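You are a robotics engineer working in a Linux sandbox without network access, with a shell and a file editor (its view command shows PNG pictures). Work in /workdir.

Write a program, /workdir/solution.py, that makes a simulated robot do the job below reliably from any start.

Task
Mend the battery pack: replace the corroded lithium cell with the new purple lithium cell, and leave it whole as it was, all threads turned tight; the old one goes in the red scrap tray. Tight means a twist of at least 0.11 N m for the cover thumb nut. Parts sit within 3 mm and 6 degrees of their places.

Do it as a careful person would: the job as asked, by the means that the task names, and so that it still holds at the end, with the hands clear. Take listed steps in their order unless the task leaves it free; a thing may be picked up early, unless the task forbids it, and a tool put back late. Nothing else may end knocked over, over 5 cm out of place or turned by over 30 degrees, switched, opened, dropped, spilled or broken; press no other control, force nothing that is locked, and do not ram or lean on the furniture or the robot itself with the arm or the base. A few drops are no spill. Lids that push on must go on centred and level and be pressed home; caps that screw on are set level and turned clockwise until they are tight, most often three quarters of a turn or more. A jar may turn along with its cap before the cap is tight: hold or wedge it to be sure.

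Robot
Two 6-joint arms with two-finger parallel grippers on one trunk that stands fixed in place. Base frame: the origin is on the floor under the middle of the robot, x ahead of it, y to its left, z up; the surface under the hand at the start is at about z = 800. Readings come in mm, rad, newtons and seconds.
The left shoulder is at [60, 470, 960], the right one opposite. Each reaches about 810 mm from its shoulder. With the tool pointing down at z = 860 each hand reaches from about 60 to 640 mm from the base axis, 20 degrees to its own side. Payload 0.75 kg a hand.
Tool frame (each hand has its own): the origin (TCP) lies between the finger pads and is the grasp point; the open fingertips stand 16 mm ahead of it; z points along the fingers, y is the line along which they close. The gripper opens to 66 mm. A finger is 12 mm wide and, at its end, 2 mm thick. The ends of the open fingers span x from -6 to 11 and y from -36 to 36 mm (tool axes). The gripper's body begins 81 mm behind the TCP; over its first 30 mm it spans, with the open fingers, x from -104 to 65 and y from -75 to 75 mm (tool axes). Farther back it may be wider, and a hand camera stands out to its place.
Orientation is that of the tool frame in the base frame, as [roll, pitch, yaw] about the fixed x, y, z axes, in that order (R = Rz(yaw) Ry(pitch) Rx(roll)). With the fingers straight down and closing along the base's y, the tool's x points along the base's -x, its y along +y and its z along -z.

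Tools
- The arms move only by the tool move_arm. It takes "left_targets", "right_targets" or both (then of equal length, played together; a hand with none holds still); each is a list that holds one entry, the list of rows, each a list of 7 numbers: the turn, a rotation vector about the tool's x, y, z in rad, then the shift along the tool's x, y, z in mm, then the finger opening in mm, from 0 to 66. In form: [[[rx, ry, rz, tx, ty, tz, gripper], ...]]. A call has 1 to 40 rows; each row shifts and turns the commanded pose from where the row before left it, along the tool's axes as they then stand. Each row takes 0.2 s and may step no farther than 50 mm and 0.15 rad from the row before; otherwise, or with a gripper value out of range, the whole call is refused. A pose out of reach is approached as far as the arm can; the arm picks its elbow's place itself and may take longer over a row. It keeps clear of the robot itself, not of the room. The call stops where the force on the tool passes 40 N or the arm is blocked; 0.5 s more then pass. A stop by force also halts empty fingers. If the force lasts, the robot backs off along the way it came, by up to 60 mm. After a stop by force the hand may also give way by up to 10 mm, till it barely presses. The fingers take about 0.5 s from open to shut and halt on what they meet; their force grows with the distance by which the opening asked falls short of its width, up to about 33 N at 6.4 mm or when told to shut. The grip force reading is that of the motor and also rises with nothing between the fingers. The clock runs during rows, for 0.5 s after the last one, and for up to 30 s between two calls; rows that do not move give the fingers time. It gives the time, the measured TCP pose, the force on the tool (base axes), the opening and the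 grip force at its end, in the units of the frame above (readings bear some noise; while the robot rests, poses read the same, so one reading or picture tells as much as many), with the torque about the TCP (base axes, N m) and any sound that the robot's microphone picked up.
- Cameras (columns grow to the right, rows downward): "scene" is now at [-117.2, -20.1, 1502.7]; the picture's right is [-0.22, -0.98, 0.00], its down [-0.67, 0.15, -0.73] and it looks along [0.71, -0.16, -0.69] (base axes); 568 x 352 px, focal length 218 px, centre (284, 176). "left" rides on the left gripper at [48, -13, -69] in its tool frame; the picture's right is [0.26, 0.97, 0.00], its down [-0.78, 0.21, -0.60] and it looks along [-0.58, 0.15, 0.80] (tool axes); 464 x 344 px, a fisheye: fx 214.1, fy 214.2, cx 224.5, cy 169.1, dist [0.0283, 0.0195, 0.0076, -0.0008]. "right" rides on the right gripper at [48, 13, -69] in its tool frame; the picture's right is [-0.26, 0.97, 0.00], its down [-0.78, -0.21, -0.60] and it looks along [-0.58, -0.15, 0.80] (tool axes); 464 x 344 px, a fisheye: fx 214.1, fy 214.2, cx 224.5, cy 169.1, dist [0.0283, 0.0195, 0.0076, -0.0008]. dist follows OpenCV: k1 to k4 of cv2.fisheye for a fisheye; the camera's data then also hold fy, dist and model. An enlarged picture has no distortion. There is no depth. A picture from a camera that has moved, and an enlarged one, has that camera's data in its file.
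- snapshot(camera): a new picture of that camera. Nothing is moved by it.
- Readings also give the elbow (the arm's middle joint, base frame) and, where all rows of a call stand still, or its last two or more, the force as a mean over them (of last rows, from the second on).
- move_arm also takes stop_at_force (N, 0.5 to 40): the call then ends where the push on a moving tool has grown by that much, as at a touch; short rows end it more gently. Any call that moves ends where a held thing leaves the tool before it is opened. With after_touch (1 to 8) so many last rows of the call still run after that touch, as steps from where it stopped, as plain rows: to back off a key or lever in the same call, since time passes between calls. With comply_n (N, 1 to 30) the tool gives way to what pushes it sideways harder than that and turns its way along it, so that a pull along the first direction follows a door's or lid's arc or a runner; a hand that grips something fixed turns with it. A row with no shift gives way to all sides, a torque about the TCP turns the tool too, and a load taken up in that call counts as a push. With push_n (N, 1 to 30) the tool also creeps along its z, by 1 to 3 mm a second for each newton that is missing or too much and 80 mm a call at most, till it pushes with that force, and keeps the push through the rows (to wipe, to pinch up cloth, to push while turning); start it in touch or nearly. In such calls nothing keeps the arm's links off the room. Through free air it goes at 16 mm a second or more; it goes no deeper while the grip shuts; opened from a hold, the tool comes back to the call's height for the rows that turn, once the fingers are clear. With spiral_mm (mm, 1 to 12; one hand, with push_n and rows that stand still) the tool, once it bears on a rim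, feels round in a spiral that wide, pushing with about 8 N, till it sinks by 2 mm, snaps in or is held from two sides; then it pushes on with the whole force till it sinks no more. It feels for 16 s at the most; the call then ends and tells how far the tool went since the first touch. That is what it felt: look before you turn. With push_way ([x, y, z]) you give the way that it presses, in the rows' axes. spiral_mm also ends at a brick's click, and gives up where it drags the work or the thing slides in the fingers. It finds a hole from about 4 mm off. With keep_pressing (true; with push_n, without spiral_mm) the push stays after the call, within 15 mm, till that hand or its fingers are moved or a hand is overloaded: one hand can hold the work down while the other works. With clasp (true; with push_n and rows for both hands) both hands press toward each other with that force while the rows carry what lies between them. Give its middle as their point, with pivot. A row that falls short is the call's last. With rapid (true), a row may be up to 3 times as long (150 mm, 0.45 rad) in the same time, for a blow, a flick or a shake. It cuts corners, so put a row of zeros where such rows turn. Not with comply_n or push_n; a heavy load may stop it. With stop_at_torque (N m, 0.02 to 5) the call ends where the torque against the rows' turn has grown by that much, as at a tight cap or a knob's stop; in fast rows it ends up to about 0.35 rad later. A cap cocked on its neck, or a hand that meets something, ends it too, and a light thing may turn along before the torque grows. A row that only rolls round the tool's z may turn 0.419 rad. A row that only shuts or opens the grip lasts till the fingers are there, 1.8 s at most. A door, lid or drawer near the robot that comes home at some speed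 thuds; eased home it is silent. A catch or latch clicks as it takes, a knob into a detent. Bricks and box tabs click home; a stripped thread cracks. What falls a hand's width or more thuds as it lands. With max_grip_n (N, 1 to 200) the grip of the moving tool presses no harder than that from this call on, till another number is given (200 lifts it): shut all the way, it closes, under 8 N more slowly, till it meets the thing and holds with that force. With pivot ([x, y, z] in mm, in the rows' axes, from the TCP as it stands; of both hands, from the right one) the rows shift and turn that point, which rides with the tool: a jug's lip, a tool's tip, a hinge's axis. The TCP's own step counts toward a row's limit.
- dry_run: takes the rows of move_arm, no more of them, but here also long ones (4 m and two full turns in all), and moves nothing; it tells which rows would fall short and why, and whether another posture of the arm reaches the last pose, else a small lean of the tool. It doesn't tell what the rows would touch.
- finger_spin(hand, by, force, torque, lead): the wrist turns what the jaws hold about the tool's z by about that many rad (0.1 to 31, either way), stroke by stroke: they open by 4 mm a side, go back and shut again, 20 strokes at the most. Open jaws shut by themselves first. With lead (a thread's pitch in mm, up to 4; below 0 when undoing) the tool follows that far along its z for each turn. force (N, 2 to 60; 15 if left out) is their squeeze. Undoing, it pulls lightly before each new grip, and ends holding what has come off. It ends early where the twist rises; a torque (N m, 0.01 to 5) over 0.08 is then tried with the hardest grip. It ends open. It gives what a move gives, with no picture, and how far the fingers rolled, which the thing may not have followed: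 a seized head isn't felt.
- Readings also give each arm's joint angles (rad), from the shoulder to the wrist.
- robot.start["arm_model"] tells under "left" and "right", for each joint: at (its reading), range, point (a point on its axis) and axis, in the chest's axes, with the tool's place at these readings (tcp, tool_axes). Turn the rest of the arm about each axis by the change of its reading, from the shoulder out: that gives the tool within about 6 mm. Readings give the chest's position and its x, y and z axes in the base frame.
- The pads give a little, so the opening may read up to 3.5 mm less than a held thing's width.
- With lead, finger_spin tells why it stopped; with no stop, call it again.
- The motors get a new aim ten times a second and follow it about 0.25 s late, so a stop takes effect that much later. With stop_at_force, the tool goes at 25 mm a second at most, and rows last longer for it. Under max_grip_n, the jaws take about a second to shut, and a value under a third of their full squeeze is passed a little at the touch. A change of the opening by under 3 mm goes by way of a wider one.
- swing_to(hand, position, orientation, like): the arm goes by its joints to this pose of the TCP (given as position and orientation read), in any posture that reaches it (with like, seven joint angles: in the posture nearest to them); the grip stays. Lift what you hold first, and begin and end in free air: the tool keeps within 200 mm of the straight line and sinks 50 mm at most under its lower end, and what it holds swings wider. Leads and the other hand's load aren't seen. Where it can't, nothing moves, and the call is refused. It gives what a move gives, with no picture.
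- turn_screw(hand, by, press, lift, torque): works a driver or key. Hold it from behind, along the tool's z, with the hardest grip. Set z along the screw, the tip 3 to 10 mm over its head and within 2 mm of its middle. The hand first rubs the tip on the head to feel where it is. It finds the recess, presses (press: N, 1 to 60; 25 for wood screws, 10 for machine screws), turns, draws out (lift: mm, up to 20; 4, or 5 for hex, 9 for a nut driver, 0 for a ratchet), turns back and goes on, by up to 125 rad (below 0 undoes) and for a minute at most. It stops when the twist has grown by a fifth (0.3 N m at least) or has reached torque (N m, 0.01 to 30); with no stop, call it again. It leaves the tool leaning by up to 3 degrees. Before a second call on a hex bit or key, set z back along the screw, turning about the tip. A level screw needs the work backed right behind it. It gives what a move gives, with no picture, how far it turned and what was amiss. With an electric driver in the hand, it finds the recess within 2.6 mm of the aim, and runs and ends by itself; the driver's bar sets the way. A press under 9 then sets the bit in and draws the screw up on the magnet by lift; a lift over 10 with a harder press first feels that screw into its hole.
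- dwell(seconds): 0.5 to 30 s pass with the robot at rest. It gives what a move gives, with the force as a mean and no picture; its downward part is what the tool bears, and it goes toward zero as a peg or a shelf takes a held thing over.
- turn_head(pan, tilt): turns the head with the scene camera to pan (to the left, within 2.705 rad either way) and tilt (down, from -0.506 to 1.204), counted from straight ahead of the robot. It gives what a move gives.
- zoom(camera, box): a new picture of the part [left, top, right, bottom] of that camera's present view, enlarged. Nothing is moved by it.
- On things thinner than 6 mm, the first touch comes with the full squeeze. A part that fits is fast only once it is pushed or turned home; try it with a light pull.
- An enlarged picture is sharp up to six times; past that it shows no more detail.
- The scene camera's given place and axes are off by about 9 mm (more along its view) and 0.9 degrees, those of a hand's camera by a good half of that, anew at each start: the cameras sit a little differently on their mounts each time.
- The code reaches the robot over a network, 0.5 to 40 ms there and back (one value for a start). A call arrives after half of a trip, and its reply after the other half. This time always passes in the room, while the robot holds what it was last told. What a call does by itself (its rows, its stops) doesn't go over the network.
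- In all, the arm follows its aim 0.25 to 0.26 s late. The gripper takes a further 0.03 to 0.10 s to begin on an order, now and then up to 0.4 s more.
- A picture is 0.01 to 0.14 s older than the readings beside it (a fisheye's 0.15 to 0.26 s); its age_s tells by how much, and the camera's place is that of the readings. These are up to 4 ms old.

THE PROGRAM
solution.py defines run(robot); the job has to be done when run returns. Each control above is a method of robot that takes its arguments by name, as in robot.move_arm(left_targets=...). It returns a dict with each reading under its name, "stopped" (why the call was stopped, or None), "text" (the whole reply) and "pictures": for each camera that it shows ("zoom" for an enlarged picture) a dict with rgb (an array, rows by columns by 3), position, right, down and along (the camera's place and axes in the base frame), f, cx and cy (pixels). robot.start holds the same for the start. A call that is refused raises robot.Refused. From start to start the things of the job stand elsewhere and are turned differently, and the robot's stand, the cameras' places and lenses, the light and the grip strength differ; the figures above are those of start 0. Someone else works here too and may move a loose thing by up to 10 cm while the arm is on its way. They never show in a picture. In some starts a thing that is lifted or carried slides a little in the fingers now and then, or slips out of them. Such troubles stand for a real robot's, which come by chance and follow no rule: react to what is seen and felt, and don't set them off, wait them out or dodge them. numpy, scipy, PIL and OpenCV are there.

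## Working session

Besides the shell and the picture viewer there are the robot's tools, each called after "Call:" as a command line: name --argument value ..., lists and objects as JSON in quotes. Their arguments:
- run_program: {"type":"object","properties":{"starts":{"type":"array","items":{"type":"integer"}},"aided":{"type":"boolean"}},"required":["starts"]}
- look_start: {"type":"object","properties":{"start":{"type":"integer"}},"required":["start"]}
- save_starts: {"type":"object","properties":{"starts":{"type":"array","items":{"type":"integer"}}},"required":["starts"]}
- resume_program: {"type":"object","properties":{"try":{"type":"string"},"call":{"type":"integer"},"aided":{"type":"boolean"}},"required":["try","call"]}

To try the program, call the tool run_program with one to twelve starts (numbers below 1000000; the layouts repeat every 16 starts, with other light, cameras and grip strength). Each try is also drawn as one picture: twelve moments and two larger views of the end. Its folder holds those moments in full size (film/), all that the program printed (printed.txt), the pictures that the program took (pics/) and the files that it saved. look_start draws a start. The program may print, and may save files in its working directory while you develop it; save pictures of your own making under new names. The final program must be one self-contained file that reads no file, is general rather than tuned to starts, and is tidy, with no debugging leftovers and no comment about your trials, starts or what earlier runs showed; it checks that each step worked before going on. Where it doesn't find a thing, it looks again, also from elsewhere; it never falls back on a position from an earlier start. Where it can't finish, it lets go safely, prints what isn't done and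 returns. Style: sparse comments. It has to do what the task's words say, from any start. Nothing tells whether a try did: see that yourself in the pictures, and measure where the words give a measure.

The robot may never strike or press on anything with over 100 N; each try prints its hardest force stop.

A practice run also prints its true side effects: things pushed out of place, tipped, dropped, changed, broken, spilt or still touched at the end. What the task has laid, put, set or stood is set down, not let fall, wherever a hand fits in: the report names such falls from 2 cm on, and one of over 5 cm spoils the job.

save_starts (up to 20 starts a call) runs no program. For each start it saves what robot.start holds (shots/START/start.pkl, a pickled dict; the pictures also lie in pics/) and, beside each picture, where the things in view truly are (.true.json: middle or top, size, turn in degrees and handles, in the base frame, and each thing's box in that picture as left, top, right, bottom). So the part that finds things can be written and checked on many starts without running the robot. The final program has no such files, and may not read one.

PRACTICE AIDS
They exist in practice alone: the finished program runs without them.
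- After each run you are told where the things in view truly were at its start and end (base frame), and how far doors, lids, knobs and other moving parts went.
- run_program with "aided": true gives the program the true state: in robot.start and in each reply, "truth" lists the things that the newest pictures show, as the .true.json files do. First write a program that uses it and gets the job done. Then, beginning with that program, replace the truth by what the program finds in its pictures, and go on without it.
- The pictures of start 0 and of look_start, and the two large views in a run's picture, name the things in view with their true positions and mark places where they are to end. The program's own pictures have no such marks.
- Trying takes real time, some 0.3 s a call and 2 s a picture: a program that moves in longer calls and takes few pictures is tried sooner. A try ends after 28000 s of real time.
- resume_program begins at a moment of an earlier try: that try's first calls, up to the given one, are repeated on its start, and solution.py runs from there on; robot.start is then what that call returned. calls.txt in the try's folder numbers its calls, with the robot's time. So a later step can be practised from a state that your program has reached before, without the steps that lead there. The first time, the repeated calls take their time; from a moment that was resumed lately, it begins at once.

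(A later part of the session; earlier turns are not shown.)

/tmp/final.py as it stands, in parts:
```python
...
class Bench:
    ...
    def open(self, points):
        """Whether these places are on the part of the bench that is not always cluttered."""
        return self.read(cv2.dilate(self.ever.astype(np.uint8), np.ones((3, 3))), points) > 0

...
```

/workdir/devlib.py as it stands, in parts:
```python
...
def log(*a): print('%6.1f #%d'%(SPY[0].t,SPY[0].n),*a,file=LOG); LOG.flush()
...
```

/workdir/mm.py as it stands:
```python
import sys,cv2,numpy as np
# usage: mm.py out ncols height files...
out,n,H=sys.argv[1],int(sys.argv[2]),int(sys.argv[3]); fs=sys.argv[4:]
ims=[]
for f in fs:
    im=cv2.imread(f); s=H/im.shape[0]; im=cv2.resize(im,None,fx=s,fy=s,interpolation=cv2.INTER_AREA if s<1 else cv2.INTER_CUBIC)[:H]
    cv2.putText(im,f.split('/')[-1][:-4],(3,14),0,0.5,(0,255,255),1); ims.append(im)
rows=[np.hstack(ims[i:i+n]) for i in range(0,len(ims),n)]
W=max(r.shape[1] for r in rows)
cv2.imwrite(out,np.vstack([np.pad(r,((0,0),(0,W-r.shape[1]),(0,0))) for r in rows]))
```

```bash
cd /workdir && python3 sum.py 040 | cut -c1-170
```

```text
== 040_start54
 630.0 #518 TROUBLE putting back the contact board the fingers did not close on the contact board
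 806.2 #680 TROUBLE tightening thumb nut 1 the fingers did not close on thumb nut 1
 824.6 #693 sight left thumb nut 1 [317.5   1.9 890.8] yaw -60.2 share [0.11] moved [2.03 2.25 1.51]
 830.3 #700 sight left thumb nut 1 [317.8   2.  890.4] yaw -60.2 share [0.1] moved [2.41 2.43 1.12]
 836.7 #708    seek thumb nut 1 0.46 0.18 [393.2 231.3 800.4] yaw -60.0
 836.7 #708    seek thumb nut 1 0.51 0.33 [392.9 233.9 808.9] yaw 107.9 tilt 90.0
 844.0 #715 recover thumb nut 1 in pack [-112.8  178.1    7.9] yaw 103.8 tilt 89.7
 844.0 #715 TROUBLE tightening thumb nut 1 neither hand can move thumb nut 1
 887.5 #746 regard thumb nut 1 share 0.48 [8.67 0.45 1.17] [ -0.59 -12.62  -0.04] grip [ 6.22  0.45 18.69]
 926.8 #784 regard thumb nut 1 share 0.27 [5.41 0.61 0.87] [ 0.44 -8.08  0.05] grip [ 7.25  0.61 15.29]
 962.8 #818 regard thumb nut 1 share 0.42 [6.55 0.47 1.03] [  0.01 -12.36  -0.03] grip [ 7.    0.47 16.19]
 976.4 #831 TROUBLE tightening thumb nut 1 thumb nut 1 could not be stood up
1017.8 #863 regard thumb nut 1 share 0.31 [6.56 0.59 1.25] [ 0.23 -7.06  0.05] grip [ 6.86  0.59 16.29]
    
== 040_start55
 722.3 #599 regard the cover share 0.98 [-0.92 -0.14 -3.56] [-0.14  0.46  0.2 ] grip [ 1.82 -0.14 39.6 ]
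 783.3 #655    peck miss [ 0.01  0.16 -0.4 ] depth 2.7 drift [ 0.16 -0.71]
 795.1 #671    peck miss [0.22 0.04 1.32] depth 2.9 drift [-0.24 -1.1 ]
 800.8 #679    peck miss [-0.22 -0.05 -0.56] depth 2.8 drift [ 0.79 -0.99]
 806.5 #687    peck miss [-0.02 -0.05 -0.46] depth 3.0 drift [ 0.4 -1.1]
 816.0 #700    peck miss [ 0.24 -0.06 -0.3 ] depth 3.2 drift [-0.17 -1.49]
 824.7 #712    peck miss [ 0.19  0.11 -0.12] depth 3.1 drift [-0.22 -0.96]
 831.9 #722    peck miss [-0.06 -0.28 -1.08] depth 3.2 drift [ 0.33 -1.07]
 843.6 #738    peck miss [-0.19 -0.06 -1.2 ] depth 3.0 drift [ 0.16 -0.88]
 852.2 #750    peck miss [ 0.12  0.2  -0.21] depth 3.4 drift [ 0.06 -0.85]
 859.4 #760    peck miss [-0.16 -0.02 -0.21] depth 3.1 drift [ 0.34 -1.23]
 866.5 #770    peck miss [-0.02  0.14 -0.83] depth 3.2 drift [ 1.31 -0.57]
 872.2 #778    peck miss [-0.22  0.16 -0.06] depth 3.2 drift [ 0.2  -0.41]
    z1.2 slid 12.4:-0.01 11.2:-0.01 10.0:0.03 | z5.1 tight 3.6:0.13 3.5:0.12 3.4:0.17 | z3.0 tight 3.4:0.09 3.4:0.13 3.3:0.16 | z7.2 tight p11 -0.1:0.13 -0.2:0.18
== 040_start57
 395.8 #320       NOTE move_arm stopped in row 1 (left hand): the force on the tool passed its limit at 40 N (the readings are from after the stop); the commanded pose is
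    z1.9 tight 3.4:0.03 3.1:0.14 3.0:0.17 | z3.1 tight 2.9:0.12 2.8:0.15 2.7:0.17 | z4.8 tight p11 -0.1:0.10 -0.2:0.18
== 040_start58
 727.9 #608 confirm the cover 0.00 [0. 0. 0.]
 727.9 #608 TROUBLE putting back the cover the cover is not where it was
 734.1 #614    seek the cover 0.57 0.91 [428.4 283.1 797.6] yaw -30.7
 825.5 #695    peck miss [ 0.11 -0.05  0.84] depth 2.1 drift [ 0.98 -2.06]
    z1.9 tight 3.3:0.10 3.2:0.16 3.1:0.20 | z0.9 slid 3.0:0.08 2.9:0.13 2.9:0.11 | z1.7 tight 2.2:0.08 2.1:0.12 2.0:0.22 | z2.9 tight -0.1:0.01 -0.2:0.19 -0.2:0.22
== 040_start59
 432.3 #355 sight left the scrap tray [318.6 -58.8 799.9] yaw -31.7 share [0.97 0.97 0.97] moved [ 9.24  0.71 -1.07]
 635.6 #545    peck miss [ 0.02  0.15 -0.28] depth 3.5 drift [ 0.51 -0.87]
 642.8 #555    peck miss [ 0.12 -0.08  0.06] depth 3.0 drift [ 0.29 -1.14]
    z1.5 tight 3.2:0.12 3.1:0.15 3.0:0.17 | z3.0 tight 2.9:0.13 2.8:0.15 2.8:0.16 | z3.6 tight -0.3:0.03 -0.4:-0.04 -0.7:0.22
== 040_start60
 485.7 #411 sight left the new cell [427.4  71.1 800.3] yaw -7.8 share [0.07 0.91 0.9 ] moved [-9.42  0.03  0.49]
 641.2 #552 regard thumb nut 1 share 0.81 [ 4.19  0.42 -1.29] [-0.   -0.02 -0.  ] grip [-4.63  0.42 18.92]
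 851.0 #765    peck miss [ 0.08  0.05 -0.06] depth 2.4 drift [ 1.2  -0.83]
 856.5 #773    peck miss [0.15 0.22 0.02] depth 2.1 drift [ 0.06 -1.31]
    z2.9 tight 3.4:0.10 3.4:0.14 3.3:0.18 | z3.7 tight 3.5:0.13 3.4:0.13 3.3:0.16 | z4.7 tight p11 -0.1:0.16 -0.1:0.22
== 040_start67
 686.4 #586 grasp the contact board miss [-0.56 -0.13 -1.6 ] q [0.91 0.76 1.2  0.   1.18 0.9 ] lean 0.00
 985.1 #869 regard thumb nut 2 share 0.61 [ 3.77  0.57 -2.61] [-0.  0. -0.] grip [-5.08  0.57 20.05]
 998.2 #882    peck miss [0.02 0.06 0.11] depth 3.8 drift [0.98 0.13]
    z3.1 tight 3.7:0.12 3.6:0.14 3.5:0.15 | z3.1 tight 3.2:0.10 3.1:0.13 3.0:0.16 | z2.8 tight -0.3:0.02 -0.6:0.18 -0.7:0.24
== 040_start88
 179.7 #157 regard thumb nut 1 share 0.43 [-0.76  0.41 -0.68] [-0.34 -0.37 -0.03] grip [ 0.76  0.41 18.68]
 326.7 #279 regard thumb nut 2 share 0.71 [-0.34  0.44  3.85] [-0.23  1.31  0.03] grip [ 0.34  0.44 14.15]
 511.6 #428 sight left the new cell [456.3  66.  799.9] yaw -0.7 share [0.13 0.91 0.91] moved [-12.23  -3.15  -0.14]
 694.7 #584    peck miss [0.09 0.05 0.35] depth 0.4 drift [ 0.77 -1.33]
 777.0 #662 TROUBLE tightening thumb nut 1 the fingers did not close on thumb nut 1
 807.5 #689 TROUBLE tightening thumb nut 1 the fingers did not close on thumb nut 1
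 824.5 #702 sight left thumb nut 1 [371.8 109.1 884.9] yaw 66.5 share [0.08 0.27 0.26] moved [-6.95 12.04 -3.98]
 830.3 #709 sight left thumb nut 1 [372.  108.9 884.9] yaw 65.5 share [0.12 0.26 0.25] moved [-6.72 11.84 -4.  ]
 837.0 #717    seek thumb nut 1 0.42 0.16 [375.1 114.7 891.5] yaw 64.3
 837.0 #717    seek thumb nut 1 0.55 0.75 [369.6 102.4 894.3] yaw -118.2 tilt 90.0
 837.0 #717    seek thumb nut 1 0.72 0.28 [370.4 106.5 883.6] yaw 63.6
 837.0 #717    seek thumb nut 1 0.77 0.67 [368.9 102.7 896.4] yaw 71.2 tilt 90.0
 842.8 #724 sight left thumb nut 1 [375.5 114.  897.4] yaw -123.1 tilt 89.9 share [0.52 0.52 0.52 0.52 0.44 0.26 0.35 0.37 0.38 0.75 0.43 0.39 0.31 0.28 0.34] moved [ 6.6
    z0.5 slid 3.1:0.11 3.0:0.07 2.9:0.05 | z1.7 tight p11 2.5:-0.08 2.2:0.20 | z3.7 tight p11 2.9:0.16 2.9:0.21 | z3.8 tight p11 -0.1:0.17 -0.2:0.12
cal fingers                  n  12 [0.57 0.59 0.68 0.73]
cal thing                    n  12 [0.87 0.89 0.94 0.97]
calibrated                   n  12 [0.76 0.78 0.82 0.88]
check pack                   n  25 [0.66 0.67 0.98 1.  ]
confirm the contact board    n   9 [0.99 1.   1.   1.  ]
confirm the corroded cell    n   7 [1. 1. 1. 1.]
confirm the cover            n   9 [0.  0.8 1.  1. ]
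confirm the new cell         n  14 [0.85 0.91 0.96 0.99]
confirm the pack             n  31 [0.99 1.   1.   1.  ]
confirm thumb nut            n  30 [0.67 0.8  0.86 1.  ]
grasp miss                   n  99 [0.06 0.33 0.52 1.7 ]
in hand                      n  51 [0.91 0.93 0.98 1.  ]
nut height                   n  16 [0.5 0.9 1.7 4.9]
peck depth                   n  60 [0.4  2.89 6.8  8.2 ]
proud                        n  24 [-0.9  -0.74 -0.2   1.1 ]
put height                   n  74 [-3.2  -2.17 -0.35  2.5 ]
regard the contact board     n  16 [0.98 1.   1.   1.  ]
regard the corroded cell     n  15 [1. 1. 1. 1.]
regard the cover             n  17 [0.95 0.97 1.   1.  ]
regard the new cell          n  14 [0.93 0.95 0.97 1.  ]
regard the pack              n   7 [0.91 0.94 1.   1.  ]
regard thumb nut             n  47 [0.27 0.36 0.74 0.86]
risen                        n  16 [-1.8  -0.25  0.15  1.4 ]
sight the contact board      n   9 [0.96 0.98 1.   1.  ]
sight the corroded cell      n  15 [1. 1. 1. 1.]
sight the cover              n   9 [0.98 0.98 0.99 1.  ]
sight the new cell           n  14 [0.88 0.9  0.94 0.97]
sight the pack               n 112 [0.07 0.82 0.88 0.99]
sight the scrap tray         n   8 [0.81 0.82 0.9  1.  ]
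sight thumb nut              n  54 [0.1  0.76 0.94 1.  ]
stud                         n  35 [0.9  0.95 1.   1.  ]
watch share                  n 291 [0.53 0.98 1.   1.  ]
```

```bash
cd /workdir && f(){ grep -a -A$3 -m1 "$2" runs/040_start$1/log.txt | grep -av "shows\|survey\|seek\|CHECK" | cut -c1-$4; echo; }; f 54 "== tightening thumb nut 1" 26 150;  f 88 "== tightening thumb nut 1" 42 150
```

```text
 736.6 #613 == tightening thumb nut 1
 749.5 #623 sight left the pack [291.8  40.1 800.2] yaw -60.8 share [0.89 0.89 0.89] moved [ 0.66 -0.6  -0.01]
 756.3 #630 sight left thumb nut 1 [346.  164.2 798.4] yaw -45.6 share [1. 1. 1.] moved [-0.21  0.68 -1.6 ]
 762.2 #634 confirm thumb nut 1 0.85 [-0.18 -0.24  0.71]
 764.6 #637 grasp thumb nut 1 miss [-0.16 -0.08 -0.41] q [ 0.77  0.46  1.78 -0.    0.9  -0.03] lean 0.00
 767.0 #641 regard thumb nut 1 share 0.80 [ 3.07  0.59 -2.6 ] [-0.01 -0.04  0.  ] grip [-2.99  0.59 21.2 ]
 776.8 #648    watch share 1.00 [-0.1   0.07 -0.01] 0.0
 776.8 #648 in hand 1.00 [-2.46  0.49 20.54] [-2.99  0.59 21.2 ]
 776.8 #648 stud 1.00 [-1.11 -0.61  0.01] nudge [0. 0. 0.] [0. 0. 0.]
 780.9 #653    peck miss [ 0.04  0.1  -0.12] depth 4.6 drift [ 0.4  -0.89]
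 781.6 #655 in hand 0.98 [-2.01  0.4  19.86] [-2.46  0.49 20.54]
 781.6 #655 nut height 4.9 [-0.32 -1.27  4.88]
 789.9 #662    run z 9.0 op 15.7 undone 36.3 [0.03 0.01]
 797.0 #668    watch share 0.96 [-0.05 -0.16  0.  ] 0.8
 803.2 #676    centre [ 0.01 -0.26  1.04]
 806.2 #680 TROUBLE tightening thumb nut 1 the fingers did not close on thumb nut 1 

 712.8 #600 == tightening thumb nut 1
 726.1 #610 sight left the pack [360.1  50.9 800.3] yaw 66.1 share [0.88 0.88 0.88] moved [ 0.06 -0.74 -0.38]
 733.5 #617 sight left thumb nut 1 [270.3 140.8 799.6] yaw -47.0 share [1. 1. 1.] moved [-0.6   0.77 -0.44]
 740.7 #621 confirm thumb nut 1 0.88 [-1.14  0.18 -0.03]
 744.6 #626 grasp thumb nut 1 miss [0.07 0.35 0.19] q [ 1.    0.39  1.91 -0.    0.84 -1.  ] lean 0.00
 747.0 #630 regard thumb nut 1 share 0.77 [ 2.76  1.11 -1.26] [-0.01 -0.04 -0.  ] grip [-2.49  1.11 18.78]
 754.2 #637    watch share 1.00 [-0.56  0.34 -0.  ] 0.1
 754.2 #637 in hand 1.00 [-2.09  1.   18.34] [-2.49  1.11 18.78]
 754.2 #637 stud 1.00 [ 0.49 -0.23  0.  ] nudge [0. 0. 0.] [0. 0. 0.]
 759.7 #644    peck miss [-0.01 -0.25  0.57] depth 4.5 drift [0.65 0.08]
 760.5 #646 in hand 0.95 [-1.64  0.86 17.67] [-2.09  1.   18.34]
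 760.5 #646 nut height 4.9 [ 0.93 -0.29  4.94]
 764.7 #650    run z 6.8 op 16.6 undone 40.2 [-0.]
 771.8 #656    watch share 1.00 [ 0.34 -0.05  0.02] 0.0
 773.6 #658    centre [ 0.08  0.26 -0.55]
 777.0 #662 TROUBLE tightening thumb nut 1 the fingers did not close on thumb nut 1 
 793.9 #675 sight left the pack [359.6  53.3 800. ] yaw 64.4 share [0.85 0.85 0.85] moved [-0.26  2.11 -0.26]
 799.7 #679    watch share 0.96 [-0.61  0.73  0.  ] -0.0
 804.4 #685    centre [0.4  0.09 0.35]
 807.5 #689 TROUBLE tightening thumb nut 1 the fingers did not close on thumb nut 1 
```

```bash
cd /workdir && ls runs/040_start54/k06[6-9]* runs/040_start88/k06[4-9]* | xargs -n1 basename | tr '\n' ' '; grep -a -B12 -A3 -m1 "NOTE" runs/040_start57/log.txt | grep -av "shows\|survey" | cut -c1-200;  grep -a -B4 -m1 "TROUBLE" runs/040_start54/log.txt | grep -av "shows\|survey" | cut -c1-200; sed -n '514,519p' runs/040_start54/calls.txt
```

```text
k0668_097_watch.jpg k0686_098_survey.jpg k0693_099_sight.jpg k0693_100_sight.jpg k0646_092_nut.jpg k0656_093_watch.jpg k0668_094_survey.jpg k0675_095_sight.jpg k0675_096_sight.jpg k0679_097_watch.jpg k0695_098_survey.jpg  374.5 #303 sight left the pack [310.9  67.7 800.1] yaw -42.7 share [0.88 0.88 0.88] moved [-0.62  0.08  0.11]
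 379.7 #307 confirm the pack 1.00 [-0.06  1.07  0.05]
 382.6 #310 grasp the contact board miss [-0.42 -0.06 -0.42] q [0.98 0.5  1.42 0.   1.22 0.24] lean 0.00
 392.9 #317 regard the contact board share 1.00 [-0.44 -0.15  0.34] [-0.73 -0.22 -0.37] grip [ 3.3  -0.15 21.21]
 395.1 #319 put the contact board [320. 396. 800.] yaw 0.0 height 1.3
 395.8 #320       NOTE move_arm stopped in row 1 (left hand): the force on the tool passed its limit at 40 N (the readings are from after the stop); the commanded pose is now the measured one ['stoppe
 398.6 #323 CHECKPOINT 5 call 323 cpu 13 []
 398.6 #323 == putting the corroded cell in the scrap tray
 617.2 #505 sight left the contact board [420.8  98.9 799.4] yaw -89.8 share [0.99 0.99 0.99] moved [ 0.69  0.13 -0.6 ]
 623.0 #509 confirm the contact board 1.00 [-0.66  0.01  0.63]
 626.9 #514 grasp the contact board miss [ 0.59 -0.14 -0.19] q [ 0.76  0.75  1.24  0.    1.16 -0.81] lean 0.00
 630.0 #518 TROUBLE putting back the contact board the fingers did not close on the contact board 
514 626.9 s swing_to
515 627.6 s move_arm
516 628.6 s move_arm
517 629.3 s move_arm
518 630.0 s move_arm
519 630.7 s move_arm
```

```bash
cd /workdir && cat > pecks.py <<'E'
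import re,sys,glob,numpy as np
np.set_printoptions(precision=1,suppress=True,linewidth=200,sign=' ')
V=lambda s:np.array([float(x) for x in s.split()])
for r in sorted(sum((glob.glob('/workdir/runs/%s*'%a) for a in sys.argv[1:]),[])):
    on=False; row=None
    for l in open(r+'/log.txt',errors='ignore'):
        s=l.split(None,2)[2] if len(l.split())>2 else ''
        if s.startswith('=='): on='tightening' in s; nut=s.split()[-1]; n=0
        if not on: continue
        b=re.findall(r'\[(.*?)\]',s)
        if s.startswith('sight') and 'nut' in s: z=V(b[0])[2]-800
        if s.startswith('regard'): reg=V(b[-1])
        if s.startswith('in hand'): hand=V(b[0])
        if s.startswith('stud'): stud,nud=V(b[0]),V(b[2])
        if s.startswith('peck'):
            n+=1
            if n<4: print('\n',r[-11:],nut,'z%4.1f'%z,'reg',reg,'hand',hand,'nudge',nud[:2],'dz%4.1f'%V(b[0])[2],'depth',s.split('depth')[1].split()[0],'drift',V(b[1]),end=' ')
        if s.startswith('nut height'): print('H',V(b[0]),'%.1f'%hand[2],end=' ')
        if s.startswith('run z') and float(s.split()[6])>36 and n: print('runz',s.split()[2],end=''); n=0
print()
E
python3 pecks.py 037_start49 040 | cut -c1-200
```

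```text
 037_start49 1 z 0.6 reg [-1.   0.2 18.4] hand [-1.1  0.3 18.6] nudge [ 0.  0.] dz-0.2 depth 5.8 drift [ 0.3 -0.1] H [-1.7 -0.3  2.9] 18.9 runz 4.9
 037_start49 2 z-0.3 reg [-1.3  0.5 19.4] hand [-1.2  0.5 19.4] nudge [ 0.  0.] dz 0.2 depth 7.0 drift [ 0.5 -0.3] H [ 0.7  0.8  1.7] 19.1 runz 4.8
 040_start54 1 z-1.6 reg [-3.   0.6 21.2] hand [-2.5  0.5 20.5] nudge [ 0.  0.] dz-0.1 depth 4.6 drift [ 0.4 -0.9] H [-0.3 -1.3  4.9] 19.9 runz 9.0
 040_start55 1 z-1.0 reg [-1.3  0.4 18.3] hand [-1.5  0.4 20.9] nudge [ 0.  0.] dz-0.4 depth 2.7 drift [ 0.2 -0.7] 
 040_start55 1 z-1.0 reg [-1.3  0.4 18.3] hand [-1.7  0.5 21.1] nudge [ 0.  0.] dz 1.3 depth 2.9 drift [-0.2 -1.1] 
 040_start55 1 z-1.0 reg [-1.3  0.4 18.3] hand [-1.8  0.5 21.2] nudge [-1. -0.] dz-0.6 depth 2.8 drift [ 0.8 -1. ] H [-2.1 -0.9  1.7] 18.3 runz 3.3
 040_start55 2 z-0.4 reg [-1.8  0.5 19.5] hand [-1.5  0.5 19.1] nudge [ 0.  0.] dz 0.2 depth 7.3 drift [ 0.1 -1.2] H [ 1.1 -0.7  1.6] 18.9 runz 4.3
 040_start57 1 z 1.0 reg [  0.8   0.1  17.4] hand [  0.7   0.1  17.5] nudge [ 0.  0.] dz-0.1 depth 5.4 drift [-0.1 -0.1] H [-1.3  0.9  3.7] 17.8 runz 5.0
 040_start57 2 z 0.1 reg [-1.2  0.2 17.4] hand [-1.1  0.2 17.4] nudge [ 0.  0.] dz 0.2 depth 6.0 drift [ 1.   0.1] H [ 0.5  0.8  2.5] 17.2 runz 4.0
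 040_start58 1 z-0.6 reg [-2.6  0.4 18.8] hand [-2.6  0.4 18.6] nudge [ 0.  0.] dz 0.8 depth 2.1 drift [ 1.  -2.1] 
 040_start58 1 z-0.6 reg [-2.6  0.4 18.8] hand [-2.5  0.4 18.5] nudge [ 0.  0.] dz 0.5 depth 6.8 drift [ 0.1  0.3] H [-2.3 -1.   1.9] 18.4 runz 3.7
 040_start58 2 z-0.2 reg [-0.9 -0.  16.7] hand [-1.  -0.  16.8] nudge [ 0.  0.] dz-0.3 depth 5.3 drift [-0.  -0.6] H [-0.3 -1.   2.7] 17.2 runz 4.1
 040_start59 1 z-1.2 reg [-2.3  0.8 20.8] hand [-1.9  0.8 20.6] nudge [ 0.  0.] dz-0.3 depth 3.5 drift [ 0.5 -0.9] 
 040_start59 1 z-1.2 reg [-2.3  0.8 20.8] hand [-1.6  0.7 20.1] nudge [ 0.  0.] dz 0.1 depth 3.0 drift [ 0.3 -1.1] 
 040_start59 1 z-1.2 reg [-2.3  0.8 20.8] hand [-1.4  0.7 19.8] nudge [-0.9 -0.3] dz-0.1 depth 7.3 drift [-0.7  0.6] H [-2.4 -1.   1.3] 19.6 runz 4.3
 040_start59 2 z-0.2 reg [-0.9  0.5 19. ] hand [-0.7  0.5 18.7] nudge [ 0.  0.] dz-0.1 depth 6.9 drift [ 0.1 -0.2] H [ 1.   0.3  1.5] 18.6 runz 4.5
 040_start60 1 z-0.4 reg [-4.6  0.4 18.9] hand [-4.3  0.3 18.6] nudge [ 0.  0.] dz-0.3 depth 7.3 drift [ 0.4 -1.1] H [-0.6 -0.9  1.6] 18.3 runz 4.2
 040_start60 2 z-0.7 reg [-0.8  0.6 18.9] hand [-0.6  0.5 18.6] nudge [ 0.  0.] dz-0.1 depth 2.4 drift [ 1.2 -0.8] 
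 040_start60 2 z-0.7 reg [-0.8  0.6 18.9] hand [-0.4  0.5 18.5] nudge [ 0.  0.] dz 0.0 depth 2.1 drift [ 0.1 -1.3] 
 040_start60 2 z-0.7 reg [-0.8  0.6 18.9] hand [-0.3  0.5 18.3] nudge [-1.   0.3] dz 0.2 depth 6.8 drift [ 0.8  0.3] H [ 0.6 -0.3  1.6] 18.2 runz 3.9
 040_start67 1 z-0.6 reg [-0.1  0.2 17.8] hand [-0.4  0.2 18.1] nudge [ 0.  0.] dz 0.2 depth 5.9 drift [-0.2  0.2] H [-1.8 -1.2  2.5] 18.4 runz 4.2
 040_start67 2 z-1.0 reg [-5.1  0.6 20.1] hand [-4.7  0.5 19.8] nudge [ 0.  0.] dz 0.1 depth 3.8 drift [ 1.   0.1] H [ 1.4 -0.7  0.5] 19.2 runz 4.2
 040_start88 1 z-0.4 reg [-2.5  1.1 18.8] hand [-2.1  1.  18.3] nudge [ 0.  0.] dz 0.6 depth 4.5 drift [ 0.7  0.1] H [ 0.9 -0.3  4.9] 17.7 runz 6.8
 040_start88 1 z-0.9 reg [-2.   0.9 20.2] hand [-1.6  0.8 19.9] nudge [ 0.  0.] dz 0.1 depth 8.2 drift [-0.7 -1.5] H [-3.1 -0.8  0.5] 19.4 runz 4.1
 040_start88 2 z-0.5 reg [-0.3  0.5 17.7] hand [-0.1  0.5 17.6] nudge [ 0.  0.] dz-1.1 depth 6.4 drift [ 1.   0.3] H [ 0.2  1.   1.7] 17.5 runz 3.1
```

```bash
cd /workdir && ls runs/040_start55/k06[4-9]*_{nut,regard,sleeve}* runs/040_start54/k06[45]*_{nut,regard,sleeve}* | xargs -n1 basename | tr '\n' ' '; python3 mm.py /tmp/m.png 4 380 runs/040_start54/k0641*regard* runs/040_start54/k0648*nut* runs/040_start54/k0655*nut* runs/040_start88/k0646*nut* $(ls runs/040_start55/k06[3-5]*regard* | tail -1) $(ls runs/040_start55/k06[4-9]*_nut* | head -1) $(ls runs/040_start59/k0[7-9]*_nut* | tail -2)
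```

```text
k0641_092_regard.jpg k0648_094_nut.jpg k0648_095_sleeve.jpg k0655_096_nut.jpg k0641_087_regard.jpg k0648_089_nut.jpg k0648_090_sleeve.jpg k0660_092_nut.jpg k0660_093_sleeve.jpg k0676_095_nut.jpg k0676_096_sleeve.jpg k0684_098_nut.jpg k0684_099_sleeve.jpg k0693_101_nut.jpg k0693_102_sleeve.jpg 
```

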